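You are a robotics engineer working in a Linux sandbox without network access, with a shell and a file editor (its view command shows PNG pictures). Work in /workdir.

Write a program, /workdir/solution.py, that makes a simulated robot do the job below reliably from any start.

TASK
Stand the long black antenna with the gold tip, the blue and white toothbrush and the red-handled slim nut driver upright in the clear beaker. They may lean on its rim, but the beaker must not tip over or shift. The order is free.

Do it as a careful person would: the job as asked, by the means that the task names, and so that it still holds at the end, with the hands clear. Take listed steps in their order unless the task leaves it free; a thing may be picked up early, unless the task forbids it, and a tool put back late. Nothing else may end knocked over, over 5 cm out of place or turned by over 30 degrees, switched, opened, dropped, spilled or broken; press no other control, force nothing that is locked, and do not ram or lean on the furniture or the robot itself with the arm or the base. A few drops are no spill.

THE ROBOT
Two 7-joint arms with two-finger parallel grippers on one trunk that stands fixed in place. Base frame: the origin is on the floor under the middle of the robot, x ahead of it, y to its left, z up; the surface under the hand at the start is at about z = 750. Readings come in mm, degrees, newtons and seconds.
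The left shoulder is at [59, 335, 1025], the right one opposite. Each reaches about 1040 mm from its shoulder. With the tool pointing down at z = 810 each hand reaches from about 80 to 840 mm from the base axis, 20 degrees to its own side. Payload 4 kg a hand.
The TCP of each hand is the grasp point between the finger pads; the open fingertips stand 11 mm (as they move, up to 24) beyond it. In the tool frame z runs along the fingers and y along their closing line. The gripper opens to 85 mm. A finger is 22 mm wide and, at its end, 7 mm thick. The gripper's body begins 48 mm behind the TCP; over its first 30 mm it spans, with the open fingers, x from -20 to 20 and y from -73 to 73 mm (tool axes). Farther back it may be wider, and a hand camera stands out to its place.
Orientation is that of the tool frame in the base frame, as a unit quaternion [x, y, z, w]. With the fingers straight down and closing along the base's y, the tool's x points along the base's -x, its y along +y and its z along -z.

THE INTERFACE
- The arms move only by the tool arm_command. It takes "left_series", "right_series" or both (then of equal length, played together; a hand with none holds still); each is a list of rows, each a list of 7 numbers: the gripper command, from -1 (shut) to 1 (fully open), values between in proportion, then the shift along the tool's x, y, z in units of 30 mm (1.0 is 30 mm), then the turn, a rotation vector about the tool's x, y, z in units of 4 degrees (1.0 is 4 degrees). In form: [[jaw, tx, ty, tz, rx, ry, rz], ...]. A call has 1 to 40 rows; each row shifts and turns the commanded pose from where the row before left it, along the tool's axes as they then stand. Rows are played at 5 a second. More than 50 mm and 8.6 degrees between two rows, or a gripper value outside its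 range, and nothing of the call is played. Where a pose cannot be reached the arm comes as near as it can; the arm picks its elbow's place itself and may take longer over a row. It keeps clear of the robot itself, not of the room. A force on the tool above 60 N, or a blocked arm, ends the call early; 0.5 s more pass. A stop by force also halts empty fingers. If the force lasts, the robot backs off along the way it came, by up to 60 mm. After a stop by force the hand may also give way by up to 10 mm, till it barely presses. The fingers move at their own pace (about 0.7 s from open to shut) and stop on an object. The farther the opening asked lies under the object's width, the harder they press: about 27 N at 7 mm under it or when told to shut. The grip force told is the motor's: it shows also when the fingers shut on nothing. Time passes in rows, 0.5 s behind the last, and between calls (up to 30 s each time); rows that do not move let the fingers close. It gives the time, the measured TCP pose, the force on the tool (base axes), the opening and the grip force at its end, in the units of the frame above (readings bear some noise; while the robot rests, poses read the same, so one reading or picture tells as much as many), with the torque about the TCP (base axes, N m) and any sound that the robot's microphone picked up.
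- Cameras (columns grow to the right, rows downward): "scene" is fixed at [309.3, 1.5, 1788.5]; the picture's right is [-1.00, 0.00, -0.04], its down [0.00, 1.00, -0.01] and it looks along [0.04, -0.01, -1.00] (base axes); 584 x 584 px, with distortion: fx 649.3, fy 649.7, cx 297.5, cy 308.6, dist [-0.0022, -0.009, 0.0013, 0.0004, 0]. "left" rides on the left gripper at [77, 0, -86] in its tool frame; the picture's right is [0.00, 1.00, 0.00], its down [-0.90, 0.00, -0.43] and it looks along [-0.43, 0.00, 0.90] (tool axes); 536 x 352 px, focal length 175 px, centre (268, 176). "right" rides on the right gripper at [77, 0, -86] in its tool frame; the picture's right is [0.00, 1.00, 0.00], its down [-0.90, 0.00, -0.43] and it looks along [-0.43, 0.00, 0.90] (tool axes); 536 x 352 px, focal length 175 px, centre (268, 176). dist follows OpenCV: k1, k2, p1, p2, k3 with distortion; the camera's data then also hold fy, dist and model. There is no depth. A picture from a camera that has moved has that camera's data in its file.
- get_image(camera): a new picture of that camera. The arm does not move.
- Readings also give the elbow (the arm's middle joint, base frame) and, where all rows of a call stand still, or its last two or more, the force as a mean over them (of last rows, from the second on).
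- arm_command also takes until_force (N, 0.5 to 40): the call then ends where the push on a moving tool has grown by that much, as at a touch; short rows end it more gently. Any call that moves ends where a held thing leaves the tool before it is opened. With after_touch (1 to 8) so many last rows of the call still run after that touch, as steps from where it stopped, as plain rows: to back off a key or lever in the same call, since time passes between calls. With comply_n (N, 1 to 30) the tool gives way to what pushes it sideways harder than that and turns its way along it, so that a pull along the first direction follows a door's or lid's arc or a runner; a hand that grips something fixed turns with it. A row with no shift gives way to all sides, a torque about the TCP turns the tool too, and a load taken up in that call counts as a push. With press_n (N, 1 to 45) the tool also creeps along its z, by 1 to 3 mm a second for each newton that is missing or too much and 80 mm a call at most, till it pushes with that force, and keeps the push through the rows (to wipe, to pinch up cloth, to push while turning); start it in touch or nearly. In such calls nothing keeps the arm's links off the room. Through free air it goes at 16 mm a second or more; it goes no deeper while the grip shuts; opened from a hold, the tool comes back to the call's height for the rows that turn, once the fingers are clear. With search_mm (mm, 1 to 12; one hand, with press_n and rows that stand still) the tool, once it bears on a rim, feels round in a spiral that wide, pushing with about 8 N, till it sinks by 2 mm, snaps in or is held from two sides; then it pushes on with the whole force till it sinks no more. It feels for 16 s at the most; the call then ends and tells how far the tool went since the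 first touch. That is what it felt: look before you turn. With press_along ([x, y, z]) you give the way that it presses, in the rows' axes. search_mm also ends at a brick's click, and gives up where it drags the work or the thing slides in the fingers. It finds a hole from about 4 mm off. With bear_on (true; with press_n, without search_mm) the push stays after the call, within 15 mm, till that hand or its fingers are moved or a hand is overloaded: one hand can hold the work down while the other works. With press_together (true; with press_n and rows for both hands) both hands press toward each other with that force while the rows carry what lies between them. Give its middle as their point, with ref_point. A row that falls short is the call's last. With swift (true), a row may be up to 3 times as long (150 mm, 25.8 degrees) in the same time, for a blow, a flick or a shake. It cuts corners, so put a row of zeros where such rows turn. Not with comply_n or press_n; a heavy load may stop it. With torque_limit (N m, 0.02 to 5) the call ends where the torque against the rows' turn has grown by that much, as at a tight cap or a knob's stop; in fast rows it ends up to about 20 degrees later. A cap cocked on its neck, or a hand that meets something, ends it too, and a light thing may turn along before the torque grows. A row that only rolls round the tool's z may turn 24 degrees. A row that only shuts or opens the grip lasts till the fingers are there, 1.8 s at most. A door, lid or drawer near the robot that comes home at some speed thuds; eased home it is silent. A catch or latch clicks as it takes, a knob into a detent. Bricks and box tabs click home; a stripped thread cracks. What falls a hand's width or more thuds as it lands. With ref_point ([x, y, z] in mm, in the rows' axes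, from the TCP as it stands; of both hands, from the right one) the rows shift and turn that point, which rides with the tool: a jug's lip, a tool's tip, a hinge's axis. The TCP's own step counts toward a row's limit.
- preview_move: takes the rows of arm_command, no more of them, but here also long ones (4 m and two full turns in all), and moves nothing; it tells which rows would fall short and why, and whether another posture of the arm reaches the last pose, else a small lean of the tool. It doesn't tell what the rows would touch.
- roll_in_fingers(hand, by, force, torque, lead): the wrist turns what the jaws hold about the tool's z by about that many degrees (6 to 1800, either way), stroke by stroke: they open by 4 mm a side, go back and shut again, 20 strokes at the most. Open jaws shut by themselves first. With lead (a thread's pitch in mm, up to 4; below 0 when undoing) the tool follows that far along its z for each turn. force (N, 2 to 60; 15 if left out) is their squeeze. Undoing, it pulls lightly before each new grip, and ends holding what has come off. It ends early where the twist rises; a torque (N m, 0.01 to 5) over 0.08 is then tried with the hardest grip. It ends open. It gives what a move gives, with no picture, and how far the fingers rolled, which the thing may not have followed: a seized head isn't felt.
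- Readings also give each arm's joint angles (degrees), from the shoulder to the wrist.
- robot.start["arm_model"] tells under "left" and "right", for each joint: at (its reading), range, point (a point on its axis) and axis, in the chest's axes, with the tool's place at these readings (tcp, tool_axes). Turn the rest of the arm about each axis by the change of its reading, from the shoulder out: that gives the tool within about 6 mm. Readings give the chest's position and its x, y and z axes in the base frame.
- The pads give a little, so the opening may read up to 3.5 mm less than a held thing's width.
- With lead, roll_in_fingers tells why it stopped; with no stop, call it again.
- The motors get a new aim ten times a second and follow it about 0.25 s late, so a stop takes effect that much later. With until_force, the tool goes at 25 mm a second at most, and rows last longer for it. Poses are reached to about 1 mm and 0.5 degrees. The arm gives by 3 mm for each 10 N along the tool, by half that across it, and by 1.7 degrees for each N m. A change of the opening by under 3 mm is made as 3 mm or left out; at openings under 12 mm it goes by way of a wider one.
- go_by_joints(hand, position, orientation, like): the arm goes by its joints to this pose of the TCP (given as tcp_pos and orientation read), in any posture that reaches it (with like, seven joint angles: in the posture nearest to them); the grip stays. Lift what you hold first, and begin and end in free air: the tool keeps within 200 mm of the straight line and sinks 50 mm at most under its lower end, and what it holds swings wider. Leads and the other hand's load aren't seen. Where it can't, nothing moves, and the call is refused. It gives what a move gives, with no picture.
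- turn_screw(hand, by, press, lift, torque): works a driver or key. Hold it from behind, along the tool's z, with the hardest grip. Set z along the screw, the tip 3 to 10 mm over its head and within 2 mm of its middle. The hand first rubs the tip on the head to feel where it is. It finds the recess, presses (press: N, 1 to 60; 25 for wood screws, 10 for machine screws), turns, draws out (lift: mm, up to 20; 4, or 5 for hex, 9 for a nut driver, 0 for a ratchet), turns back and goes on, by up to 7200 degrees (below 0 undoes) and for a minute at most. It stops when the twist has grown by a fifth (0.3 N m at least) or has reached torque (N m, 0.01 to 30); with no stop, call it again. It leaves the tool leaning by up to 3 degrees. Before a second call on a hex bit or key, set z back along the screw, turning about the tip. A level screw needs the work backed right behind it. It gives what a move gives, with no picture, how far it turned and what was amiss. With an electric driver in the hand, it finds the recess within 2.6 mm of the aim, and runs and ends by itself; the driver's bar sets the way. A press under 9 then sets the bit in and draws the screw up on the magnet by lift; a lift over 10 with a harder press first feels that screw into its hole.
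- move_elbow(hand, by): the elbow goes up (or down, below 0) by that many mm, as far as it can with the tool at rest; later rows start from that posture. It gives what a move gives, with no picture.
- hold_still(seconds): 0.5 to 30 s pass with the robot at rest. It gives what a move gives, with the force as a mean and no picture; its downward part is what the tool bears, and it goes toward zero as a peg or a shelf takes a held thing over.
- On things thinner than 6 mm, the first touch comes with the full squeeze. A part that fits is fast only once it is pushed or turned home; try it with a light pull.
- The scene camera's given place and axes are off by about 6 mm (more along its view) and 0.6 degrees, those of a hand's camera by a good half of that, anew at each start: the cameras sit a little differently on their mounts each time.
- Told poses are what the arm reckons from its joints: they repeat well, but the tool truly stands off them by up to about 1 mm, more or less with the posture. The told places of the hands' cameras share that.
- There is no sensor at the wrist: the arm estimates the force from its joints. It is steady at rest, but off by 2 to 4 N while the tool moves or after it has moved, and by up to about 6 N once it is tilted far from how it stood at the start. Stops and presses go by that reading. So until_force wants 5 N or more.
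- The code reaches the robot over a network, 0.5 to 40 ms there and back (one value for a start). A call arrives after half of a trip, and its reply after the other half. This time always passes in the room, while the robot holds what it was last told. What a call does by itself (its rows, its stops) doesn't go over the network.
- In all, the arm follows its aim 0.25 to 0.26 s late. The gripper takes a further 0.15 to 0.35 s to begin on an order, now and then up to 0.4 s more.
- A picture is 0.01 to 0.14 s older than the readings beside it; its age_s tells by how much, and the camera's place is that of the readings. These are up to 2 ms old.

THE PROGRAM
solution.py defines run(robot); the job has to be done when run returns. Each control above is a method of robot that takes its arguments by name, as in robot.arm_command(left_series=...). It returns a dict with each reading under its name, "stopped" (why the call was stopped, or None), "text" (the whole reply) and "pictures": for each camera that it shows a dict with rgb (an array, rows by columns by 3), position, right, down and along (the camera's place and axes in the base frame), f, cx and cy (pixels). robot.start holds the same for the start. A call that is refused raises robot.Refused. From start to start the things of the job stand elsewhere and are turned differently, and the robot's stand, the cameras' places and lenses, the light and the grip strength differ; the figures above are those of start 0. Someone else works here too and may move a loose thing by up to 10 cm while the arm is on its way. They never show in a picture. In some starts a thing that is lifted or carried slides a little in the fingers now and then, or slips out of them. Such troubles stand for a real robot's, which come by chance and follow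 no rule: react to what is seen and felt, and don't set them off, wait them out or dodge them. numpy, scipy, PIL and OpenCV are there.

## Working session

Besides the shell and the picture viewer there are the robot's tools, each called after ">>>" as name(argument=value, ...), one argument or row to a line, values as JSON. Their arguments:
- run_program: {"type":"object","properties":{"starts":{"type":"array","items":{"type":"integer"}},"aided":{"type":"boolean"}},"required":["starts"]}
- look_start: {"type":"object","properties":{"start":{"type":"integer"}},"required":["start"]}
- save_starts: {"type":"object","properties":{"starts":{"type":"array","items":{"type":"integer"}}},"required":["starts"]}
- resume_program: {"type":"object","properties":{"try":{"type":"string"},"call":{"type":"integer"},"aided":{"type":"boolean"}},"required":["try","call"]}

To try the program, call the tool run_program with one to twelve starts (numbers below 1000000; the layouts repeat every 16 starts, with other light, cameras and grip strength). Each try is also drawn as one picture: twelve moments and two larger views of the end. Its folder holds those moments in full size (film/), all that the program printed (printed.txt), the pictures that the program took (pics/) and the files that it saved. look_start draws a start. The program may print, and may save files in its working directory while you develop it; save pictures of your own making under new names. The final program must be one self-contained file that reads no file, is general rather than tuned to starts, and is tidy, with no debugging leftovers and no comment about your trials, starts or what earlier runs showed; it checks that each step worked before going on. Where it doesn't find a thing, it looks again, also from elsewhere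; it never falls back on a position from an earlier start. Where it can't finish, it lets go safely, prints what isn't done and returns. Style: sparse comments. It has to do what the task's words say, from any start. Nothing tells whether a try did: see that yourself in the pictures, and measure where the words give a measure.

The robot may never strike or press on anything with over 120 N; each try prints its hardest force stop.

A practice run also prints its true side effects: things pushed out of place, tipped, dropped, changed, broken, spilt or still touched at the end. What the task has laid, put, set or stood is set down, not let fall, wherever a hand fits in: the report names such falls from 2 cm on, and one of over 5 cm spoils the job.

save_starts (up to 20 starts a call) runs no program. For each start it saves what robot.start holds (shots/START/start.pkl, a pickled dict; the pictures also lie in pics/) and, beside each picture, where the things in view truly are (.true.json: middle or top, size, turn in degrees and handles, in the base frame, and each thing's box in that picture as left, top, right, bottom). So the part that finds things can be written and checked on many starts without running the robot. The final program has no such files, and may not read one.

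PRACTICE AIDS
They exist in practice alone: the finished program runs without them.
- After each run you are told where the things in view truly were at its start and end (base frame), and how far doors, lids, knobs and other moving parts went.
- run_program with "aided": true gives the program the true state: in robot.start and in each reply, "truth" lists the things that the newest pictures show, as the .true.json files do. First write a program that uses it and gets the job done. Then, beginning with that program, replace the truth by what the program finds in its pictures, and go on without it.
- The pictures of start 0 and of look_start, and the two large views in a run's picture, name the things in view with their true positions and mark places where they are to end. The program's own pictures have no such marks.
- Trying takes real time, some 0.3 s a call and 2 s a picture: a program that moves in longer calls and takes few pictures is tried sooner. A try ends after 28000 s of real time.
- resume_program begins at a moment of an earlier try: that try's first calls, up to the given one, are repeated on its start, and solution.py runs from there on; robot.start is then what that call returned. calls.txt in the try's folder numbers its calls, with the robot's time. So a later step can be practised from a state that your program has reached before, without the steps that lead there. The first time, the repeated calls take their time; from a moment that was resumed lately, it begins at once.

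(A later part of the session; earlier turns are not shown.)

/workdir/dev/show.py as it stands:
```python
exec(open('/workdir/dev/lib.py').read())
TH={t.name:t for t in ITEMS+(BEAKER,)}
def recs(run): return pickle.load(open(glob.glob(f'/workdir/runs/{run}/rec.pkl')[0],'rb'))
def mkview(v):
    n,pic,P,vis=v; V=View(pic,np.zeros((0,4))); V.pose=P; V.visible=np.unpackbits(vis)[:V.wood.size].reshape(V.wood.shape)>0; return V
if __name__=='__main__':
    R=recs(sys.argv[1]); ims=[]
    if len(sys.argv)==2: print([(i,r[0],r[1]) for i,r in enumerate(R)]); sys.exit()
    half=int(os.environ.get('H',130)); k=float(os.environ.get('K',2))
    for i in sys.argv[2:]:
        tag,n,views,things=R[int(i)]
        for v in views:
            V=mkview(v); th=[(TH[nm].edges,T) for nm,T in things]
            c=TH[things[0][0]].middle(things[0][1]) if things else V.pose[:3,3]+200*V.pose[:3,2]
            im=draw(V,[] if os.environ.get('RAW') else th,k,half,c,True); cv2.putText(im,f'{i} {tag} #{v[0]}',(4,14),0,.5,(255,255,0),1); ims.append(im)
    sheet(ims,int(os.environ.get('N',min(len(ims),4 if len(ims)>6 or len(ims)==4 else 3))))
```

>>> run_program(
  starts=[101,102,104,105,106,110,111,112],
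)

```text
start 101: the program ran to its end; ended at 1724 s after 830 calls; force stops 0; side effects: none; picture: runs/015_start101/film.png
truly, at the start (base frame, mm): toothbrush middle [591.0, 10.0, 758.0], turned -35.0 degrees; beaker middle [334.0, -245.0, 785.0], turned -29.0 degrees; nut driver middle [384.0, 29.0, 759.0], turned -45.0 degrees; long antenna middle [467.0, 199.0, 755.0], turned -16.0 degrees; front right bare motor middle [612.0, -284.0, 771.0], turned to -0.0 degrees (shut 0.0, open 360.0); sponge middle [340.0, -380.0, 766.0]; second head strap link middle [683.0, -119.0, 762.0], turned to -0.0 degrees (shut -60.0, open 60.0); third head strap link middle [670.0, -90.0, 762.0], turned to -0.0 degrees (shut -60.0, open 60.0); first head strap link middle [709.0, -134.0, 762.0], turned to -0.0 degrees (shut -60.0, open 60.0); bare quadcopter middle [715.0, -338.0, 780.0], turned -162.0 degrees; rear right bare motor middle [754.0, -238.0, 771.0], turned to -0.0 degrees (shut 0.0, open 360.0); spiral cable wrap middle [708.0, -102.0, 756.0], turned 112.0 degrees; fourth head strap link middle [691.0, -64.0, 762.0], turned to -0.0 degrees (shut -60.0, open 60.0); front left bare motor middle [663.0, -442.0, 771.0], turned to 0.0 degrees (shut 0.0, open 360.0); fifth head strap link middle [726.0, -57.0, 762.0], turned to -0.0 degrees (shut -60.0, open 60.0); dish cloth middle [399.0, 520.0, 751.0], its own corners [[534.0, 681.0, 751.0], [240.0, 654.0, 752.0], [262.0, 361.0, 751.0], [560.0, 383.0, 752.0]], 100% lying open
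truly, at the end (base frame, mm): toothbrush middle [321.0, -212.0, 841.0], turned 120.0 degrees; beaker middle [334.0, -245.0, 785.0], turned -29.0 degrees; nut driver middle [334.0, -258.0, 831.0], turned 113.0 degrees; long antenna middle [378.0, -257.0, 855.0], turned 155.0 degrees; cleaning dish middle [340.0, -530.0, 763.0], turned 180.0 degrees; pliers middle [372.0, -680.0, 758.0], turned -100.0 degrees; dish cloth middle [399.0, 520.0, 751.0], its own corners [[534.0, 681.0, 751.0], [240.0, 654.0, 752.0], [262.0, 361.0, 751.0], [560.0, 383.0, 752.0]], 100% lying open; sponge middle [340.0, -380.0, 766.0]
truly, parts that move: front right bare motor turns from 0 (shut) to 360 (open) degrees: -0 at the start, -0 to -0 on the way, -0 at the end; second head strap link turns from -60 (shut) to 60 (open) degrees: -0 at the start, -0 to -0 on the way, -0 at the end; third head strap link turns from -60 (shut) to 60 (open) degrees: -0 at the start, -0 to -0 on the way, -0 at the end; first head strap link turns from -60 (shut) to 60 (open) degrees: -0 at the start, -0 to -0 on the way, -0 at the end; rear right bare motor turns from 0 (shut) to 360 (open) degrees: -0 at the start, -0 to -0 on the way, -0 at the end; fourth head strap link turns from -60 (shut) to 60 (open) degrees: -0 at the start, -0 to -0 on the way, -0 at the end; front left bare motor turns from 0 (shut) to 360 (open) degrees: 0 at the start, 0 to 0 on the way, 0 at the end; fifth head strap link turns from -60 (shut) to 60 (open) degrees: -0 at the start, -0 to -0 on the way, -0 at the end
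Setback: the toothbrush was not found
Setback: the toothbrush was not found
Setback: the toothbrush was not found
Setback: the toothbrush was not found
Setback: the toothbrush was not found
Setback: the toothbrush was not found
Setback: the toothbrush was not found
Setback: the toothbrush was not found
Setback: the toothbrush was not found
Setback: the toothbrush was not found
Setback: the toothbrush was not found
Not done, not seen standing in the beaker: toothbrush

start 102: the program ran to its end; ended at 415 s after 198 calls; force stops 0; side effects: none; picture: runs/015_start102/film.png
truly, at the start (base frame, mm): toothbrush middle [554.0, 119.0, 758.0], turned 13.0 degrees; beaker middle [588.0, -127.0, 785.0], turned -15.0 degrees; nut driver middle [524.0, -23.0, 759.0], turned -163.0 degrees; long antenna middle [605.0, 256.0, 755.0], turned 32.0 degrees; sponge middle [390.0, -380.0, 766.0]; front right bare motor middle [662.0, -284.0, 771.0], turned to -0.0 degrees (shut 0.0, open 360.0)
truly, at the end (base frame, mm): toothbrush middle [556.0, -123.0, 843.0], turned 175.0 degrees; beaker middle [588.0, -127.0, 785.0], turned -15.0 degrees; nut driver middle [595.0, -140.0, 831.0], turned 89.0 degrees; long antenna middle [618.0, -92.0, 854.0], turned -127.0 degrees; cleaning dish middle [390.0, -530.0, 763.0], turned 180.0 degrees; pliers middle [422.0, -680.0, 758.0], turned -100.0 degrees; dish cloth middle [449.0, 520.0, 751.0], its own corners [[584.0, 681.0, 751.0], [290.0, 654.0, 752.0], [312.0, 361.0, 751.0], [610.0, 383.0, 752.0]], 100% lying open; sponge middle [390.0, -380.0, 766.0]
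truly, parts that move: front right bare motor turns from 0 (shut) to 360 (open) degrees: -0 at the start, -0 to -0 on the way, -0 at the end; third head strap link turns from -60 (shut) to 60 (open) degrees: -0 at the start, -0 to -0 on the way, -0 at the end; second head strap link turns from -60 (shut) to 60 (open) degrees: -0 at the start, -0 to -0 on the way, -0 at the end; first head strap link turns from -60 (shut) to 60 (open) degrees: -0 at the start, -0 to -0 on the way, -0 at the end; fourth head strap link turns from -60 (shut) to 60 (open) degrees: -0 at the start, -0 to -0 on the way, -0 at the end; fifth head strap link turns from -60 (shut) to 60 (open) degrees: -0 at the start, -0 to -0 on the way, -0 at the end; rear right bare motor turns from 0 (shut) to 360 (open) degrees: -0 at the start, -0 to -0 on the way, -0 at the end; sixth head strap link turns from -60 (shut) to 60 (open) degrees: -0 at the start, -0 to -0 on the way, -0 at the end
All three stand in the beaker.

start 104: the program ran to its end; ended at 506 s after 248 calls; force stops 0; side effects: none; picture: runs/015_start104/film.png
truly, at the start (base frame, mm): toothbrush middle [515.0, -112.0, 758.0], turned 158.0 degrees; beaker middle [665.0, -174.0, 785.0], turned 80.0 degrees; nut driver middle [660.0, 100.0, 759.0], turned 61.0 degrees; long antenna middle [719.0, 336.0, 755.0], turned -84.0 degrees; front right bare motor middle [662.0, -334.0, 771.0], turned to -0.0 degrees (shut 0.0, open 360.0); sponge middle [390.0, -430.0, 766.0]; third head strap link middle [720.0, -140.0, 762.0], turned to -0.0 degrees (shut -60.0, open 60.0); second head strap link middle [733.0, -169.0, 762.0], turned to -0.0 degrees (shut -60.0, open 60.0); first head strap link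 middle [759.0, -184.0, 762.0], turned to -0.0 degrees (shut -60.0, open 60.0); fourth head strap link middle [741.0, -114.0, 762.0], turned to -0.0 degrees (shut -60.0, open 60.0); dish cloth middle [449.0, 470.0, 751.0], its own corners [[584.0, 631.0, 751.0], [290.0, 604.0, 752.0], [312.0, 311.0, 751.0], [610.0, 333.0, 752.0]], 100% lying open; spiral cable wrap middle [758.0, -152.0, 756.0], turned 112.0 degrees; fifth head strap link middle [776.0, -107.0, 762.0], turned to -0.0 degrees (shut -60.0, open 60.0); rear right bare motor middle [804.0, -288.0, 771.0], turned to -0.0 degrees (shut 0.0, open 360.0); bare quadcopter middle [765.0, -388.0, 780.0], turned -162.0 degrees; sixth head strap link middle [808.0, -112.0, 762.0], turned to -0.0 degrees (shut -60.0, open 60.0)
truly, at the end (base frame, mm): toothbrush middle [631.0, -169.0, 841.0], turned -175.0 degrees; beaker middle [665.0, -174.0, 785.0], turned 80.0 degrees; nut driver middle [670.0, -185.0, 831.0], turned -178.0 degrees; long antenna middle [693.0, -137.0, 854.0], turned -120.0 degrees; cleaning dish middle [390.0, -580.0, 763.0], turned 180.0 degrees; sponge middle [390.0, -430.0, 766.0]; pliers middle [422.0, -730.0, 758.0], turned -100.0 degrees; dish cloth middle [449.0, 470.0, 751.0], its own corners [[584.0, 631.0, 751.0], [290.0, 604.0, 752.0], [312.0, 311.0, 751.0], [610.0, 333.0, 752.0]], 100% lying open
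truly, parts that move: front right bare motor turns from 0 (shut) to 360 (open) degrees: -0 at the start, -0 to -0 on the way, -0 at the end; third head strap link turns from -60 (shut) to 60 (open) degrees: -0 at the start, -0 to -0 on the way, -0 at the end; second head strap link turns from -60 (shut) to 60 (open) degrees: -0 at the start, -0 to -0 on the way, -0 at the end; first head strap link turns from -60 (shut) to 60 (open) degrees: -0 at the start, -0 to -0 on the way, -0 at the end; fourth head strap link turns from -60 (shut) to 60 (open) degrees: -0 at the start, -0 to -0 on the way, -0 at the end; fifth head strap link turns from -60 (shut) to 60 (open) degrees: -0 at the start, -0 to -0 on the way, -0 at the end; rear right bare motor turns from 0 (shut) to 360 (open) degrees: -0 at the start, -0 to -0 on the way, -0 at the end; sixth head strap link turns from -60 (shut) to 60 (open) degrees: -0 at the start, -0 to -0 on the way, -0 at the end
Setback: the toothbrush is not in the fingers
All three stand in the beaker.

start 105: the program ran to its end; ended at 1095 s after 575 calls; force stops 0; side effects: beaker tipped; beaker was pushed out of place; picture: runs/015_start105/film.png
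truly, at the start (base frame, mm): toothbrush middle [495.0, 25.0, 758.0], turned -79.0 degrees; beaker middle [432.0, -197.0, 785.0], turned -121.0 degrees; nut driver middle [262.0, 313.0, 759.0], turned -111.0 degrees; long antenna middle [483.0, 258.0, 755.0], turned 24.0 degrees; dish cloth middle [399.0, 570.0, 751.0], its own corners [[534.0, 731.0, 751.0], [240.0, 704.0, 752.0], [262.0, 411.0, 751.0], [560.0, 433.0, 752.0]], 100% lying open
truly, at the end (base frame, mm): toothbrush middle [485.0, -379.0, 761.0], turned -52.0 degrees; beaker middle [419.0, -312.0, 781.0], turned 42.0 degrees; nut driver middle [447.0, -365.0, 764.0], turned -56.0 degrees; long antenna middle [462.0, -390.0, 757.0], turned 124.0 degrees; pliers middle [372.0, -630.0, 758.0], turned -100.0 degrees; cleaning dish middle [340.0, -480.0, 763.0], turned 180.0 degrees; dish cloth middle [399.0, 570.0, 751.0], its own corners [[534.0, 731.0, 751.0], [240.0, 704.0, 752.0], [262.0, 411.0, 751.0], [560.0, 433.0, 752.0]], 100% lying open; sponge middle [331.0, -335.0, 766.0]
truly, parts that move: front right bare motor turns from 0 (shut) to 360 (open) degrees: -0 at the start, -0 to -0 on the way, -0 at the end; front left bare motor turns from 0 (shut) to 360 (open) degrees: 0 at the start, 0 to 0 on the way, 0 at the end; second head strap link turns from -60 (shut) to 60 (open) degrees: -0 at the start, -0 to -0 on the way, -0 at the end; third head strap link turns from -60 (shut) to 60 (open) degrees: -0 at the start, -0 to -0 on the way, -0 at the end; first head strap link turns from -60 (shut) to 60 (open) degrees: -0 at the start, -0 to -0 on the way, -0 at the end; rear right bare motor turns from 0 (shut) to 360 (open) degrees: -0 at the start, -0 to -0 on the way, -0 at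 the end; fourth head strap link turns from -60 (shut) to 60 (open) degrees: -0 at the start, -0 to -0 on the way, -0 at the end; rear left bare motor turns from 0 (shut) to 360 (open) degrees: 0 at the start, 0 to 0 on the way, 0 at the end
Setback: no free way for the right arm
Setback: the toothbrush was not found
Setback: the toothbrush was not found
Setback: the toothbrush was not found
Setback: the fingers landed on something beside the toothbrush
Setback: the right hand did not get down to the toothbrush
Setback: the fingers landed on something beside the toothbrush
Not done, not seen standing in the beaker: toothbrush

start 106: the program ran to its end; ended at 399 s after 196 calls; force stops 0; side effects: none; picture: runs/015_start106/film.png
truly, at the start (base frame, mm): toothbrush middle [529.0, 109.0, 758.0], turned 83.0 degrees; beaker middle [421.0, -62.0, 785.0], turned 50.0 degrees; nut driver middle [396.0, 260.0, 759.0], turned -95.0 degrees; long antenna middle [306.0, 175.0, 755.0], turned -84.0 degrees; dish cloth middle [399.0, 520.0, 751.0], its own corners [[534.0, 681.0, 751.0], [240.0, 654.0, 752.0], [262.0, 361.0, 751.0], [560.0, 383.0, 752.0]], 100% lying open; third head strap link middle [670.0, -90.0, 762.0], turned to -0.0 degrees (shut -60.0, open 60.0); second head strap link middle [683.0, -119.0, 762.0], turned to -0.0 degrees (shut -60.0, open 60.0); front right bare motor middle [612.0, -284.0, 771.0], turned to -0.0 degrees (shut 0.0, open 360.0); fourth head strap link middle [691.0, -64.0, 762.0], turned to -0.0 degrees (shut -60.0, open 60.0); first head strap link middle [709.0, -134.0, 762.0], turned to -0.0 degrees (shut -60.0, open 60.0); spiral cable wrap middle [708.0, -102.0, 756.0], turned 112.0 degrees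; fifth head strap link middle [726.0, -57.0, 762.0], turned to -0.0 degrees (shut -60.0, open 60.0); sponge middle [340.0, -380.0, 766.0]; sixth head strap link middle [758.0, -62.0, 762.0], turned to -0.0 degrees (shut -60.0, open 60.0)
truly, at the end (base frame, mm): toothbrush middle [455.0, -69.0, 842.0], turned -9.0 degrees; beaker middle [421.0, -62.0, 785.0], turned 50.0 degrees; nut driver middle [412.0, -51.0, 831.0], turned -163.0 degrees; long antenna middle [387.0, -90.0, 855.0], turned 63.0 degrees; cleaning dish middle [340.0, -530.0, 763.0], turned 180.0 degrees; pliers middle [372.0, -680.0, 758.0], turned -100.0 degrees; dish cloth middle [399.0, 520.0, 751.0], its own corners [[534.0, 681.0, 751.0], [240.0, 654.0, 752.0], [262.0, 361.0, 751.0], [560.0, 383.0, 752.0]], 100% lying open; sponge middle [340.0, -380.0, 766.0]
truly, parts that move: third head strap link turns from -60 (shut) to 60 (open) degrees: -0 at the start, -0 to -0 on the way, -0 at the end; second head strap link turns from -60 (shut) to 60 (open) degrees: -0 at the start, -0 to -0 on the way, -0 at the end; front right bare motor turns from 0 (shut) to 360 (open) degrees: -0 at the start, -0 to -0 on the way, -0 at the end; fourth head strap link turns from -60 (shut) to 60 (open) degrees: -0 at the start, -0 to -0 on the way, -0 at the end; first head strap link turns from -60 (shut) to 60 (open) degrees: -0 at the start, -0 to -0 on the way, -0 at the end; fifth head strap link turns from -60 (shut) to 60 (open) degrees: -0 at the start, -0 to -0 on the way, -0 at the end; sixth head strap link turns from -60 (shut) to 60 (open) degrees: -0 at the start, -0 to -0 on the way, -0 at the end; seventh head strap link turns from -60 (shut) to 60 (open) degrees: -0 at the start, -0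 to -0 on the way, -0 at the end
All three stand in the beaker.

start 110: the program ran to its end; ended at 594 s after 293 calls; force stops 0; side effects: none; picture: runs/015_start110/film.png
truly, at the start (base frame, mm): toothbrush middle [435.0, -207.0, 758.0], turned 64.0 degrees; beaker middle [281.0, -243.0, 785.0], turned 23.0 degrees; nut driver middle [618.0, 43.0, 759.0], turned -145.0 degrees; long antenna middle [358.0, 29.0, 755.0], turned 10.0 degrees; sponge middle [340.0, -380.0, 766.0]; front right bare motor middle [612.0, -284.0, 771.0], turned to -0.0 degrees (shut 0.0, open 360.0); third head strap link middle [670.0, -90.0, 762.0], turned to -0.0 degrees (shut -60.0, open 60.0); fourth head strap link middle [691.0, -64.0, 762.0], turned to -0.0 degrees (shut -60.0, open 60.0)
truly, at the end (base frame, mm): toothbrush middle [313.0, -230.0, 841.0], turned 6.0 degrees; beaker middle [281.0, -243.0, 785.0], turned 23.0 degrees; nut driver middle [277.0, -256.0, 831.0], turned 131.0 degrees; long antenna middle [249.0, -211.0, 854.0], turned -56.0 degrees; cleaning dish middle [340.0, -530.0, 763.0], turned 180.0 degrees; pliers middle [372.0, -680.0, 758.0], turned -100.0 degrees; dish cloth middle [399.0, 520.0, 751.0], its own corners [[534.0, 681.0, 751.0], [240.0, 654.0, 752.0], [262.0, 361.0, 751.0], [560.0, 383.0, 752.0]], 100% lying open; sponge middle [340.0, -380.0, 766.0]
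truly, parts that move: front right bare motor turns from 0 (shut) to 360 (open) degrees: -0 at the start, -0 to -0 on the way, -0 at the end; third head strap link turns from -60 (shut) to 60 (open) degrees: -0 at the start, -0 to -0 on the way, -0 at the end; fourth head strap link turns from -60 (shut) to 60 (open) degrees: -0 at the start, -0 to -0 on the way, -0 at the end; second head strap link turns from -60 (shut) to 60 (open) degrees: -0 at the start, -0 to -0 on the way, -0 at the end; first head strap link turns from -60 (shut) to 60 (open) degrees: -0 at the start, -0 to -0 on the way, -0 at the end; front left bare motor turns from 0 (shut) to 360 (open) degrees: 0 at the start, 0 to 0 on the way, 0 at the end; rear right bare motor turns from 0 (shut) to 360 (open) degrees: -0 at the start, -0 to -0 on the way, -0 at the end; fifth head strap link turns from -60 (shut) to 60 (open) degrees: -0 at the start, -0 to -0 on the way, -0 at the end
Setback: the antenna is not in the fingers
All three stand in the beaker.

start 111: the program ran to its end; ended at 456 s after 225 calls; force stops 0; side effects: none; picture: runs/015_start111/film.png
truly, at the start (base frame, mm): toothbrush middle [486.0, -168.0, 758.0], turned -106.0 degrees; beaker middle [308.0, -47.0, 785.0], turned 121.0 degrees; nut driver middle [368.0, 93.0, 759.0], turned -94.0 degrees; long antenna middle [586.0, 119.0, 755.0], turned -117.0 degrees; sponge middle [340.0, -180.0, 766.0]; third head strap link middle [670.0, 110.0, 762.0], turned to -0.0 degrees (shut -60.0, open 60.0); front right bare motor middle [612.0, -84.0, 771.0], turned to -0.0 degrees (shut 0.0, open 360.0); fourth head strap link middle [691.0, 136.0, 762.0], turned to -0.0 degrees (shut -60.0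, open 60.0); second head strap link middle [683.0, 81.0, 762.0], turned to -0.0 degrees (shut -60.0, open 60.0); cleaning dish middle [340.0, -330.0, 763.0], turned 180.0 degrees; spiral cable wrap middle [708.0, 98.0, 756.0], turned 112.0 degrees; first head strap link middle [709.0, 66.0, 762.0], turned to -0.0 degrees (shut -60.0, open 60.0); front left bare motor middle [663.0, -242.0, 771.0], turned to 0.0 degrees (shut 0.0, open 360.0); fifth head strap link middle [726.0, 143.0, 762.0], turned to -0.0 degrees (shut -60.0, open 60.0); bare quadcopter middle [716.0, -138.0, 780.0], turned -162.0 degrees; sixth head strap link middle [758.0, 138.0, 762.0], turned to -0.0 degrees (shut -60.0, open 60.0)
truly, at the end (base frame, mm): toothbrush middle [296.0, -15.0, 843.0], turned 115.0 degrees; beaker middle [308.0, -47.0, 785.0], turned 121.0 degrees; nut driver middle [305.0, -60.0, 831.0], turned -63.0 degrees; long antenna middle [353.0, -58.0, 854.0], turned 177.0 degrees; alcohol bottle middle [440.0, -700.0, 824.0], turned 150.0 degrees; pliers middle [372.0, -480.0, 758.0], turned -100.0 degrees; dish cloth middle [399.0, 720.0, 751.0], its own corners [[534.0, 881.0, 751.0], [240.0, 854.0, 752.0], [262.0, 561.0, 751.0], [560.0, 583.0, 752.0]], 100% lying open; cleaning dish middle [340.0, -330.0, 763.0], turned 180.0 degrees; third right small parts cabinet drawer middle [354.0, -955.0, 852.0], slid to 0.0 (shut 0.0, open 125.0)
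truly, parts that move: third head strap link turns from -60 (shut) to 60 (open) degrees: -0 at the start, -0 to -0 on the way, -0 at the end; front right bare motor turns from 0 (shut) to 360 (open) degrees: -0 at the start, -0 to -0 on the way, -0 at the end; fourth head strap link turns from -60 (shut) to 60 (open) degrees: -0 at the start, -0 to -0 on the way, -0 at the end; second head strap link turns from -60 (shut) to 60 (open) degrees: -0 at the start, -0 to -0 on the way, -0 at the end; first head strap link turns from -60 (shut) to 60 (open) degrees: -0 at the start, -0 to -0 on the way, -0 at the end; front left bare motor turns from 0 (shut) to 360 (open) degrees: 0 at the start, 0 to 0 on the way, 0 at the end; fifth head strap link turns from -60 (shut) to 60 (open) degrees: -0 at the start, -0 to -0 on the way, -0 at the end; sixth head strap link turns from -60 (shut) to 60 (open) degrees: -0 at the start, -0 to -0 on the way, -0 at the end
All three stand in the beaker.

start 112: the program ran to its end; ended at 430 s after 210 calls; force stops 0; side effects: none; picture: runs/015_start112/film.png
truly, at the start (base frame, mm): toothbrush middle [336.0, 83.0, 758.0], turned -79.0 degrees; beaker middle [333.0, -63.0, 785.0], turned 81.0 degrees; nut driver middle [517.0, -124.0, 759.0], turned -83.0 degrees; long antenna middle [619.0, 91.0, 755.0], turned 97.0 degrees; front right bare motor middle [612.0, -284.0, 771.0], turned to -0.0 degrees (shut 0.0, open 360.0); second head strap link middle [683.0, -119.0, 762.0], turned to -0.0 degrees (shut -60.0, open 60.0); third head strap link middle [670.0, -90.0, 762.0], turned to -0.0 degrees (shut -60.0, open 60.0); first head strap link middle [709.0, -134.0, 762.0], turned to -0.0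 degrees (shut -60.0, open 60.0); sponge middle [340.0, -380.0, 766.0]; fourth head strap link middle [691.0, -64.0, 762.0], turned to -0.0 degrees (shut -60.0, open 60.0); spiral cable wrap middle [708.0, -102.0, 756.0], turned 112.0 degrees; bare quadcopter middle [715.0, -338.0, 780.0], turned -162.0 degrees; rear right bare motor middle [754.0, -238.0, 771.0], turned to -0.0 degrees (shut 0.0, open 360.0); fifth head strap link middle [726.0, -57.0, 762.0], turned to -0.0 degrees (shut -60.0, open 60.0); front left bare motor middle [663.0, -442.0, 771.0], turned to 0.0 degrees (shut 0.0, open 360.0); sixth head strap link middle [758.0, -62.0, 762.0], turned to -0.0 degrees (shut -60.0, open 60.0)
truly, at the end (base frame, mm): toothbrush middle [324.0, -28.0, 838.0], turned 114.0 degrees; beaker middle [333.0, -63.0, 785.0], turned 81.0 degrees; nut driver middle [327.0, -77.0, 831.0], turned -72.0 degrees; long antenna middle [377.0, -80.0, 854.0], turned 148.0 degrees; cleaning dish middle [340.0, -530.0, 763.0], turned 180.0 degrees; pliers middle [372.0, -680.0, 758.0], turned -100.0 degrees; dish cloth middle [399.0, 520.0, 751.0], its own corners [[534.0, 681.0, 751.0], [240.0, 654.0, 752.0], [262.0, 361.0, 751.0], [560.0, 383.0, 752.0]], 100% lying open; sponge middle [340.0, -380.0, 766.0]
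truly, parts that move: front right bare motor turns from 0 (shut) to 360 (open) degrees: -0 at the start, -0 to -0 on the way, -0 at the end; second head strap link turns from -60 (shut) to 60 (open) degrees: -0 at the start, -0 to -0 on the way, -0 at the end; third head strap link turns from -60 (shut) to 60 (open) degrees: -0 at the start, -0 to -0 on the way, -0 at the end; first head strap link turns from -60 (shut) to 60 (open) degrees: -0 at the start, -0 to -0 on the way, -0 at the end; fourth head strap link turns from -60 (shut) to 60 (open) degrees: -0 at the start, -0 to -0 on the way, -0 at the end; rear right bare motor turns from 0 (shut) to 360 (open) degrees: -0 at the start, -0 to -0 on the way, -0 at the end; fifth head strap link turns from -60 (shut) to 60 (open) degrees: -0 at the start, -0 to -0 on the way, -0 at the end; front left bare motor turns from 0 (shut) to 360 (open) degrees: 0 at the start, 0 to 0 on the way, 0 at the end
All three stand in the beaker.
```

```bash
cd /workdir && cut -c1-220 runs/015_start105/log.txt | head -90
```

```text
[  17] recognise beaker [ 432.7 -197.1  795. ] yaw0 q0.97 e0.91  (0.2s #7)
[  38] fit_beaker find_beaker [ 432.4 -196.7] q0.77 (0.1s #19)
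[  38] check_contents  lost=[] (0.0s #19)
[  38] find_beaker beaker [ 432.4 -196.7]  mounts [array([ 1.8, -2.6,  0.5]), array([-0.3, -3.3,  7. ])] (3.8s #19)
[  51] recognise nut driver [262.8 313.2 758.7] yaw-111 q0.59 e0.48  (0.7s #24)
[  60] recognise antenna [480.3 271.7 754.5] yaw-156 q0.56 e0.48  (1.3s #27)
[  66] recognise toothbrush [494.7  26.1 754.5] yaw-79 q0.59 e0.54  (0.8s #29)
[  66] arrange {'nut driver': -70, 'antenna': 15, 'toothbrush': 160} (9.9s #29)
[  66] plan nut driver (1.1, 'right', 118, 0, -1) (0.4s #29)
[ 103] recognise nut driver [263.  313.6 758.7] yaw-111 q0.55 e0.38  (0.0s #43)
[ 105] recognise nut driver [261.6 311.1 758.7] yaw-111 q0.43 e0.22  (0.0s #45)
[ 106] recognise nut driver [260.9 310.1 758.7] yaw-111 q0.36 e0.18  (0.0s #47)
[ 111] pick nut driver True w5.6 z24.0 (0.2s #49)
[ 114] insertion near=False 0.4 foot[  4.7 -12.9   6.3] lean2.0@-70 (0.2s #51)
[ 132] fit_beaker check_hold [ 432.4 -196.6] q0.55 (0.0s #61)
[ 132] fit_held nut driver wide=False q0.35 0.33 d[-1.5  0.   0.8] r[ 0.  -0.9 -0. ] mid[ 397.1 -153.2  932.3] foot[ 397.8 -153.6  854.3] lean0.6@150  (0.0s #61)
[ 132] check_hold True beaker [ 432.4 -196.7] w5.6  (0.2s #61)
[ 132] insertion near=True 0.2 foot[  4.7 -12.9   6.3] lean2.0@-70 (0.1s #61)
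[ 134] fit_beaker check_hold [ 432.6 -196.6] q0.51 (0.0s #63)
[ 134] fit_held nut driver wide=False q0.25 0.21 d[-0.2 -0.   1.5] r[0.1 0.8 0. ] mid[ 437.  -208.6  919.2] foot[ 436.3 -207.1  841.2] lean1.2@-64  (0.0s #63)
[ 134] fit_held nut driver wide=True q0.26 0.21 d[-3.6 -0.   5. ] r[ 0.1 -2.2  0. ] mid[ 436.5 -207.1  915.8] foot[ 437.1 -209.5  837.8] lean1.8@106  (0.3s #63)
[ 134] check_hold True beaker [ 432.4 -196.7] w5.6  (0.5s #63)
[ 139] fit_beaker check_hold [ 432.2 -196.2] q0.49 (0.0s #66)
[ 139] fit_held nut driver wide=False q0.30 0.29 d[-0.9  0.  -0.8] r[0.  0.3 0. ] mid[ 437.8 -211.5  876.8] foot[ 437.7 -210.9  798.8] lean0.4@-75  (0.0s #66)
[ 139] check_hold True beaker [ 432.4 -196.7] w5.6  (0.2s #66)
[ 146]   STOP 69 arm_command stopped in row 7 (right hand): the force on the tool changed by as much as  | None
[ 146] lower True foot[  4.4 -12.3   5.1] lean2.2@-73 want foot[  4.7 -12.9   6.3] lean2.0@-70 F[-1.4, 0.3, 2.9] (0.7s #70)
[ 150] PRINT Setback: no free way for the right arm
[ 192] fit_beaker check_beaker [ 432.  -196.2] q0.58 (0.0s #93)
[ 192] fit_standing nut driver global=True q0.28 mid[ 438.4 -212.6  831.2] foot[  4.8 -13.4   3.3] lean2.3@-62  (0.5s #93)
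[ 192] stands_out nut driver True q0.28 colour[0.45, 0.55] (0.0s #93)
[ 192] check_contents 
      IN nut driver foot[  4.8 -13.4   3.3] lean2.3@-62 mid[ 438.4 -212.6  831.2]  lost=[] (0.7s #93)
[ 192] check_beaker beaker [ 432.2 -196.5]  (1.4s #93)
[ 192] arrange {'nut driver': -70, 'antenna': 15, 'toothbrush': 160} (2.6s #93)
[ 192] plan antenna (2.0, 'left', 115, 0, -1) (0.9s #93)
[ 206] recognise antenna [479.4 272.9 754.5] yaw-156 q0.67 e0.59  (0.0s #97)
[ 208] recognise antenna NONE  (0.0s #99)
[ 214] recognise antenna [407.  320.8 754.5] yaw-152 q0.62 e0.54  (1.3s #104)
[ 214] pick antenna False w85.1 (2.9s #104)
[ 214] arrange {'nut driver': -70, 'antenna': 15, 'toothbrush': 160} (2.7s #104)
[ 214] plan antenna (2.4, 'left', 115, 0, -1) (0.9s #104)
[ 222] recognise antenna [407.2 321.1 754.5] yaw-152 q0.66 e0.57  (0.0s #107)
[ 224] recognise antenna [407.2 321.  754.5] yaw-152 q0.61 e0.42  (0.0s #109)
[ 226] recognise antenna [407.  320.8 754.5] yaw-152 q0.53 e0.31  (0.0s #111)
[ 230] pick antenna True w6.8 z23.7 (0.2s #113)
[ 233] insertion near=False 1.8 foot[12.9  3.5  6.6] lean10.3@15 (0.2s #115)
[ 257] fit_beaker check_hold [ 432.3 -196.5] q0.46 (0.0s #126)
[ 257] fit_held antenna wide=False q0.69 0.62 d[ 4.   0.  -0.3] r[ 1.4  0.3 -0. ] mid[ 452.5 -121.9  963. ] foot[ 448.1 -121.7  860. ] lean1.5@-4  (0.0s #126)
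[ 257] check_hold True beaker [ 432.2 -196.5] w6.8  (0.2s #126)
[ 257] insertion near=True 1.3 foot[12.9  3.5  6.6] lean10.3@15 (0.2s #126)
[ 259] fit_beaker check_hold [ 432.4 -196.7] q0.47 (0.0s #128)
[ 259] fit_held antenna wide=False q0.50 0.42 d[-0.6 -0.   0.1] r[-6.5 -0.4  0. ] mid[ 452.4 -192.   943.5] foot[ 448.  -193.2  840.6] lean1.7@28  (0.0s #128)
[ 259] check_hold True beaker [ 432.2 -196.5] w6.8  (0.2s #128)
[ 264] fit_beaker check_hold [ 432.5 -196.8] q0.47 (0.0s #131)
[ 264] fit_held antenna wide=False q0.56 0.55 d[-0.3  0.   0.2] r[-3.  -0.1  0. ] mid[ 451.2 -191.6  901.7] foot[ 446.6 -191.9  798.8] lean1.6@7  (0.0s #131)
[ 264] check_hold True beaker [ 432.2 -196.5] w6.8  (0.2s #131)
[ 272] lower True foot[12.8  2.9  2.6] lean10.2@17 want foot[12.9  3.5  6.6] lean10.3@15 F[-2.0, -2.4, -0.7] (0.4s #134)
[ 319] fit_beaker check_beaker [ 432.5 -196.2] q0.48 (0.1s #159)
[ 319] fit_standing nut driver global=True q0.29 mid[ 437.8 -211.3  831.1] foot[  4.6 -13.5   3.2] lean1.3@-61  (0.5s #159)
[ 319] stands_out nut driver True q0.29 colour[0.45, 0.55] (0.0s #159)
[ 319] fit_standing antenna global=True q0.67 mid[ 463.  -188.7  855.2] foot[14.6  4.2  3.5] lean8.2@13  (0.9s #159)
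[ 319] stands_out antenna True q0.67 colour[1.0, 0.96] (0.0s #159)
[ 319] check_contents 
      IN nut driver foot[  4.6 -13.5   3.2] lean1.3@-61 mid[ 437.8 -211.3  831.1] 
      IN antenna foot[14.6  4.2  3.5] lean8.2@13 mid[ 463.  -188.7  855.2]  lost=[] (1.8s #159)
[ 319] check_beaker beaker [ 432.4 -196.4]  (3.0s #159)
[ 319] plan toothbrush (1.8, 'left', 125, 0, -1) (3.5s #159)
[ 330] recognise toothbrush [494.4  27.2 754.5] yaw-79 q0.62 e0.50  (0.0s #163)
[ 332] recognise toothbrush [494.4  26.6 754.5] yaw-79 q0.61 e0.42  (0.0s #165)
[ 333] recognise toothbrush [494.2  27.6 754.5] yaw-79 q0.58 e0.39  (0.0s #167)
[ 337] pick toothbrush True w10.1 z23.4 (0.2s #169)
[ 341] insertion near=False 1.5 foot[-4.9  1.8  6.8] lean14.4@160 (0.3s #171)
[ 360] fit_beaker check_hold [ 432.7 -198.2] q0.60 (0.0s #180)
[ 360] fit_held toothbrush wide=False q0.52 0.46 d[ 2.1 -0.   0.1] r[0.1 0.8 0. ] mid[ 411.7 -116.3  952.1] foot[ 423.  -119.   857.8] lean7.0@167  (0.0s #180)
[ 360] check_hold True beaker [ 432.4 -196.4] w10.1  (0.1s #180)
[ 360] insertion near=True 1.2 foot[-4.9  1.8  6.8] lean14.4@160 (0.3s #180)
[ 362] fit_beaker check_hold [ 432.7 -198.2] q0.59 (0.0s #182)
[ 362] fit_held toothbrush wide=False q0.53 0.45 d[-0.4 -0.  -1.4] r[0.  0.3 0. ] mid[ 405.4 -188.   934.3] foot[ 416.8 -191.9  840. ] lean7.3@161  (0.0s #182)
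[ 362] check_hold True beaker [ 432.4 -196.4] w10.1  (0.1s #182)
[ 366] fit_beaker check_hold [ 432.5 -198.1] q0.59 (0.0s #184)
[ 366] fit_held toothbrush wide=False q0.44 0.43 d[ 0.9 -0.   0.3] r[ 0.   0.1 -0. ] mid[ 410.1 -187.5  894.1] foot[ 421.6 -191.2  799.8] lean7.3@162  (0.0s #184)
[ 366] check_hold True beaker [ 432.4 -196.4] w10.1  (0.1s #184)
[ 374] lower True foot[-4.   1.1  3.5] lean14.6@160 want foot[-4.9  1.8  6.8] lean14.4@160 F[-0.4, -1.3, 1.9] (0.2s #187)
[ 422] fit_beaker check_beaker [ 432.9 -196.8] q0.46 (0.0s #214)
[ 422] fit_standing nut driver global=True q0.30 mid[ 438.4 -211.4  831.1] foot[  5.6 -14.1   3.1] lean0.5@-81  (0.6s #214)
[ 422] stands_out nut driver True q0.30 colour[0.45, 0.55] (0.0s #214)
[ 422] fit_standing antenna global=True q0.66 mid[ 462.8 -188.5  855.2] foot[14.2  4.4  3.5] lean8.2@13  (1.0s #214)
[ 422] stands_out antenna True q0.66 colour[1.0, 1.0] (0.0s #214)
[ 422] fit_standing toothbrush global=True q0.27 mid[ 404.4 -180.1  841.6] foot[ -5.  -12.7   4.3] lean23.1@128  (0.7s #214)
```

View /workdir/runs/015_start105/film.png

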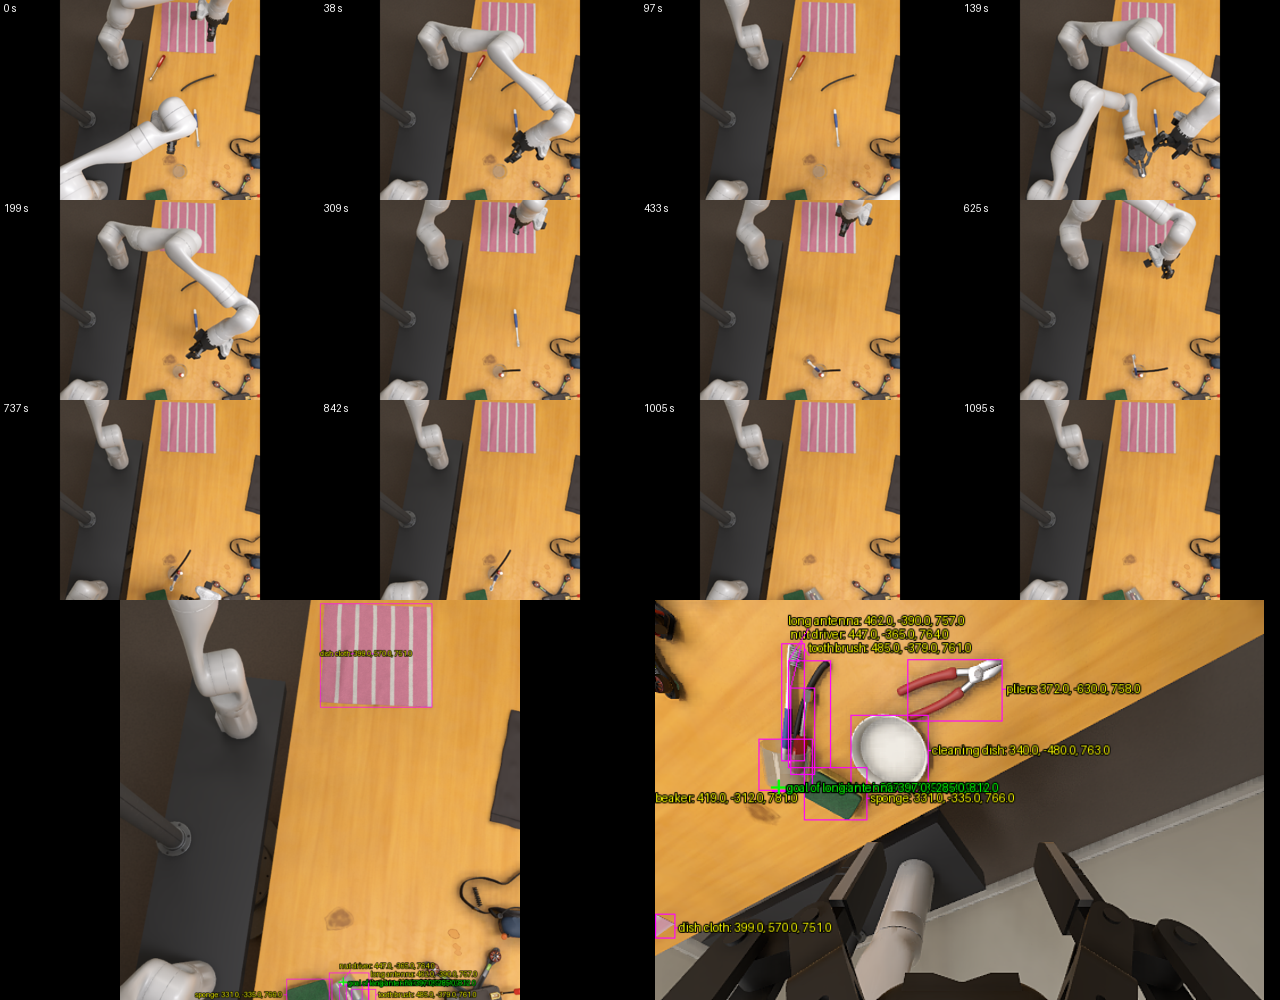

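```bash
cd /workdir && cut -c1-200 runs/015_start105/log.txt | sed -n '91,200p' | grep -v "toothbrush NONE" | head -80; echo; grep -nE "stands_out|fit_standing tooth|PRINT" runs/015_start101/log.txt | cut -c1-190 | head -30
```

```text
[ 422] stands_out toothbrush False q0.27 colour[0.0, 0.0] (0.0s #214)
[ 422] check_contents 
      IN nut driver foot[  5.6 -14.1   3.1] lean0.5@-81 mid[ 438.4 -211.4  831.1] 
      IN antenna foot[14.2  4.4  3.5] lean8.2@13 mid[ 462.8 -188.5  855.2]  lost=['toothbrush'] (2.7s #214)
[ 422] check_beaker beaker [ 432.6 -196.6]  (4.2s #214)
[ 503] recognise toothbrush [ 492.6 -202.6  754.5] yaw2 q0.36 e0.13  (0.7s #253)
[ 583] PRINT Setback: the toothbrush was not found
[ 742] recognise toothbrush [ 467.1 -306.9  754.5] yaw-67 q0.41 e0.27  (0.8s #371)
[ 748] PRINT Setback: the toothbrush was not found
[ 900] recognise toothbrush [ 432.7 -295.7  754.5] yaw-92 q0.37 e0.12  (0.8s #447)
[ 907] recognise toothbrush [ 489.9 -380.6  754.5] yaw-44 q0.53 e0.16  (0.8s #452)
[ 911] PRINT Setback: the toothbrush was not found
[ 928] recognise toothbrush [ 490.2 -373.4  754.5] yaw-47 q0.44 e0.28  (0.9s #464)
[ 928] plan toothbrush (4.6, 'right', 125, 0, -1) (2.2s #464)
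[ 940] recognise toothbrush [ 482.4 -363.3  754.5] yaw-47 q0.50 e0.20  (0.0s #468)
[ 942] recognise toothbrush [ 477.9 -359.3  754.5] yaw-47 q0.42 e0.23  (0.0s #470)
[ 944] recognise toothbrush [ 474.4 -355.9  754.5] yaw-47 q0.39 e0.20  (0.0s #472)
[ 946]   STOP 473 arm_command stopped in row 7 (right hand): the force on the tool changed by as much as  | None
[ 946] PRINT Setback: the fingers landed on something beside the toothbrush
[ 964] recognise toothbrush [ 487.  -377.8  754.5] yaw-49 q0.45 e0.19  (0.7s #486)
[ 964] plan toothbrush (4.9, 'right', 138, 0, -1) (1.8s #486)
[ 976] recognise toothbrush [ 479.6 -367.1  754.5] yaw-50 q0.52 e0.27  (0.0s #490)
[ 978] recognise toothbrush [ 475.1 -362.7  754.5] yaw-49 q0.44 e0.29  (0.0s #492)
[ 979] PRINT Setback: the right hand did not get down to the toothbrush
[ 981] plan toothbrush (5.3, 'right', 125, 0, -1) (1.8s #494)
[ 985] recognise toothbrush [ 482.2 -369.9  754.5] yaw-49 q0.50 e0.28  (0.0s #497)
[ 987] recognise toothbrush [ 475.7 -363.7  754.5] yaw-49 q0.43 e0.27  (0.0s #499)
[ 994] recognise toothbrush [ 487.  -376.3  754.5] yaw-49 q0.45 e0.30  (0.7s #505)
[ 994] pick toothbrush False w85.1 (2.0s #505)
[ 994] plan toothbrush (5.3, 'right', 125, 0, -1) (1.8s #505)
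[1002] recognise toothbrush [ 480.8 -368.   754.5] yaw-49 q0.51 e0.26  (0.0s #509)
[1004] recognise toothbrush [ 476.  -363.5  754.5] yaw-49 q0.42 e0.26  (0.0s #511)
[1005] recognise toothbrush [ 473.6 -361.   754.5] yaw-49 q0.38 e0.15  (0.0s #513)
[1007]   STOP 514 arm_command stopped in row 5 (right hand): the force on the tool changed by as much as  | None
[1008] PRINT Setback: the fingers landed on something beside the toothbrush
[1025] recognise toothbrush [ 487.2 -377.   754.5] yaw-49 q0.46 e0.32  (0.7s #527)
[1025] plan toothbrush (5.6, 'right', 138, 0, 1) (2.0s #527)
[1035] recognise toothbrush [ 488.9 -378.3  754.5] yaw-49 q0.42 e0.09  (0.0s #531)
[1037] recognise toothbrush [ 487.2 -376.1  754.5] yaw-49 q0.33 e0.01  (0.0s #533)
[1039] recognise toothbrush [ 469.3 -353.7  754.5] yaw-49 q0.35 e0.05  (0.0s #535)
[1044] recognise toothbrush [ 487.7 -376.   754.5] yaw-49 q0.43 e0.20  (0.8s #540)
[1044] pick toothbrush False w85.1 (2.1s #540)
[1044] plan toothbrush (5.6, 'right', 138, 0, 1) (1.9s #540)
[1050] recognise toothbrush [ 488.9 -378.6  754.5] yaw-49 q0.42 e0.13  (0.0s #543)
[1052] recognise toothbrush [ 487.3 -376.3  754.5] yaw-49 q0.34 e0.01  (0.0s #545)
[1053] recognise toothbrush [ 468.4 -352.1  754.5] yaw-49 q0.35 e0.02  (0.0s #547)
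[1059] recognise toothbrush [ 487.3 -375.5  754.5] yaw-49 q0.45 e0.22  (0.7s #552)
[1059] pick toothbrush False w84.8 (2.0s #552)
[1059] plan toothbrush (5.6, 'right', 138, 0, 1) (1.9s #552)
[1065] recognise toothbrush [ 489.3 -378.7  754.5] yaw-49 q0.40 e0.11  (0.0s #555)
[1067] recognise toothbrush [ 480.2 -366.9  754.5] yaw-49 q0.37 e0.02  (0.0s #557)
[1072] recognise toothbrush [ 487.  -375.5  754.5] yaw-49 q0.44 e0.18  (0.8s #562)
[1072] pick toothbrush False w84.8 (2.1s #562)
[1072] plan toothbrush (5.6, 'right', 138, 0, 1) (1.8s #562)
[1078] recognise toothbrush [ 489.5 -378.6  754.5] yaw-50 q0.41 e0.15  (0.0s #565)
[1080] recognise toothbrush [ 484.6 -371.8  754.5] yaw-49 q0.35 e0.10  (0.0s #567)
[1085] recognise toothbrush [ 487.3 -375.9  754.5] yaw-49 q0.44 e0.20  (0.7s #572)
[1085] pick toothbrush False w85.1 (1.9s #572)
[1094] PRINT Not done, not seen standing in the beaker: toothbrush
[1094] end calls 575 cpu 164

34:[ 192] stands_out nut driver True q0.26 colour[0.82, 0.55] (0.0s #88)
58:[ 294] stands_out nut driver True q0.27 colour[0.82, 0.45] (0.0s #140)
60:[ 294] stands_out antenna True q0.61 colour[1.0, 0.84] (0.0s #140)
84:[ 395] stands_out nut driver True q0.28 colour[0.36, 0.64] (0.0s #187)
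86:[ 395] stands_out antenna True q0.65 colour[0.98, 1.0] (0.0s #187)
87:[ 395] fit_standing toothbrush global=True q0.32 mid[ 321.4 -214.5  842.7] foot[4.9 0.4 4.2] lean21.3@121  (0.6s #187)
88:[ 395] stands_out toothbrush False q0.32 colour[0.09, 0.0] (0.0s #187)
93:[ 522] PRINT Setback: the toothbrush was not found
94:[ 642] PRINT Setback: the toothbrush was not found
95:[ 761] PRINT Setback: the toothbrush was not found
96:[ 880] PRINT Setback: the toothbrush was not found
97:[1000] PRINT Setback: the toothbrush was not found
98:[1120] PRINT Setback: the toothbrush was not found
99:[1240] PRINT Setback: the toothbrush was not found
100:[1360] PRINT Setback: the toothbrush was not found
101:[1478] PRINT Setback: the toothbrush was not found
102:[1597] PRINT Setback: the toothbrush was not found
103:[1717] PRINT Setback: the toothbrush was not found
104:[1724] PRINT Not done, not seen standing in the beaker: toothbrush
```

```bash
cd /workdir && grep -h "stands_out tooth" runs/01[345]_*/log.txt | cut -c1-100; python dev/show.py 015_start105 | cut -c1-1500;  python dev/show.py 015_start101 | cut -c1-900
```

```text
[ 636] stands_out toothbrush False q0.08 colour[0.0, 0.0] (0.0s #311)
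[ 825] stands_out toothbrush True q0.39 colour[0.0, 0.91] (0.0s #406)
[ 533] stands_out toothbrush True q0.31 colour[0.0, 0.18] (0.0s #262)
[ 454] stands_out toothbrush True q0.31 colour[0.27, 0.0] (0.0s #217)
[ 370] stands_out toothbrush False q0.14 colour[0.0, 0.0] (0.0s #180)
[ 505] stands_out toothbrush True q0.35 colour[0.55, 0.0] (0.0s #251)
[ 634] stands_out toothbrush True q0.39 colour[0.0, 0.64] (0.0s #324)
[ 918] stands_out toothbrush True q0.27 colour[0.0, 0.27] (0.0s #446)
[ 830] stands_out toothbrush True q0.47 colour[0.55, 0.77] (0.0s #396)
[ 955] stands_out toothbrush True q0.43 colour[0.73, 0.77] (0.0s #460)
[ 395] stands_out toothbrush False q0.32 colour[0.09, 0.0] (0.0s #187)
[ 402] stands_out toothbrush True q0.30 colour[0.55, 0.0] (0.0s #193)
[ 360] stands_out toothbrush False q0.10 colour[0.0, 0.0] (0.0s #175)
[ 495] stands_out toothbrush True q0.30 colour[0.64, 0.0] (0.0s #244)
[ 422] stands_out toothbrush False q0.27 colour[0.0, 0.0] (0.0s #214)
[ 388] stands_out toothbrush True q0.34 colour[0.27, 0.0] (0.0s #192)
[ 581] stands_out toothbrush True q0.31 colour[0.55, 0.0] (0.0s #288)
[ 440] stands_out toothbrush True q0.35 colour[0.0, 0.36] (0.0s #218)
[ 414] stands_out toothbrush True q0.33 colour[0.0, 0.64] (0.0s #203)
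[(0, 'recog', 7), (1, 'survey', 19), (2, 'recog', 24), (3, 'recog', 27), (4, 'recog', 29), (5, 'recog', 43), (6, 'recog', 45), (7, 'recog', 47), (8, 'held', 61), (9, 'held', 63), (10, 'held', 63), (11, 'held', 66), (12, 'survey', 93), (13, 'recog', 97), (14, 'norecog', 99), (15, 'recog', 104), (16, 'recog', 107), (17, 'recog', 109), (18, 'recog', 111), (19, 'held', 126), (20, 'held', 128), (21, 'held', 131), (22, 'survey', 159), (23, 'recog', 163), (24, 'recog', 165), (25, 'recog', 167), (26, 'held', 180), (27, 'held', 182), (28, 'held', 184), (29, 'survey', 214), (30, 'norecog', 229), (31, 'recog', 253), (32, 'norecog', 257), (33, 'norecog', 293), (34, 'norecog', 304), (35, 'norecog', 329), (36, 'norecog', 352), (37, 'recog', 371), (38, 'norecog', 375), (39, 'norecog', 390), (40, 'norecog', 428), (41, 'recog', 447), (42, 'recog', 452), (43, 'norecog', 454), (44, 'recog', 464), (45, 'recog', 468), (46, 'recog', 470), (47, 'recog', 472), (48, 'recog', 486), (49, 'recog', 490), (50, 'recog', 492), (51, 'recog', 497), (52, 'recog', 499), (53, 'recog', 505), (54, 'recog', 509), (55, 'recog', 511), (56, 'recog', 513), (57, 'recog', 527), (58, 'recog', 531), (59, 'recog', 533), (60, 'recog', 535), (61, 'recog', 540), (62, 'recog', 543), (63, 'recog', 545), (64, 'recog', 547), (65, 'recog', 552), (66, 'recog', 555), (67, 'recog', 557), (68, 'recog', 562), (69, 'recog', 565), (70, 'recog', 567), (71, 'recog', 572)]
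[(0, 'recog', 7), (1, 'survey', 18), (2, 'recog', 21), (3, 'recog', 23), (4, 'recog', 26), (5, 'recog', 29), (6, 'norecog', 31), (7, 'recog', 36), (8, 'recog', 39), (9, 'recog', 41), (10, 'recog', 43), (11, 'held', 57), (12, 'held', 59), (13, 'held', 62), (14, 'survey', 88), (15, 'recog', 92), (16, 'recog', 94), (17, 'recog', 96), (18, 'held', 111), (19, 'held', 113), (20, 'held', 116), (21, 'survey', 140), (22, 'recog', 144), (23, 'recog', 146), (24, 'recog', 148), (25, 'held', 159), (26, 'held', 161), (27, 'held', 163), (28, 'survey', 187)]
```

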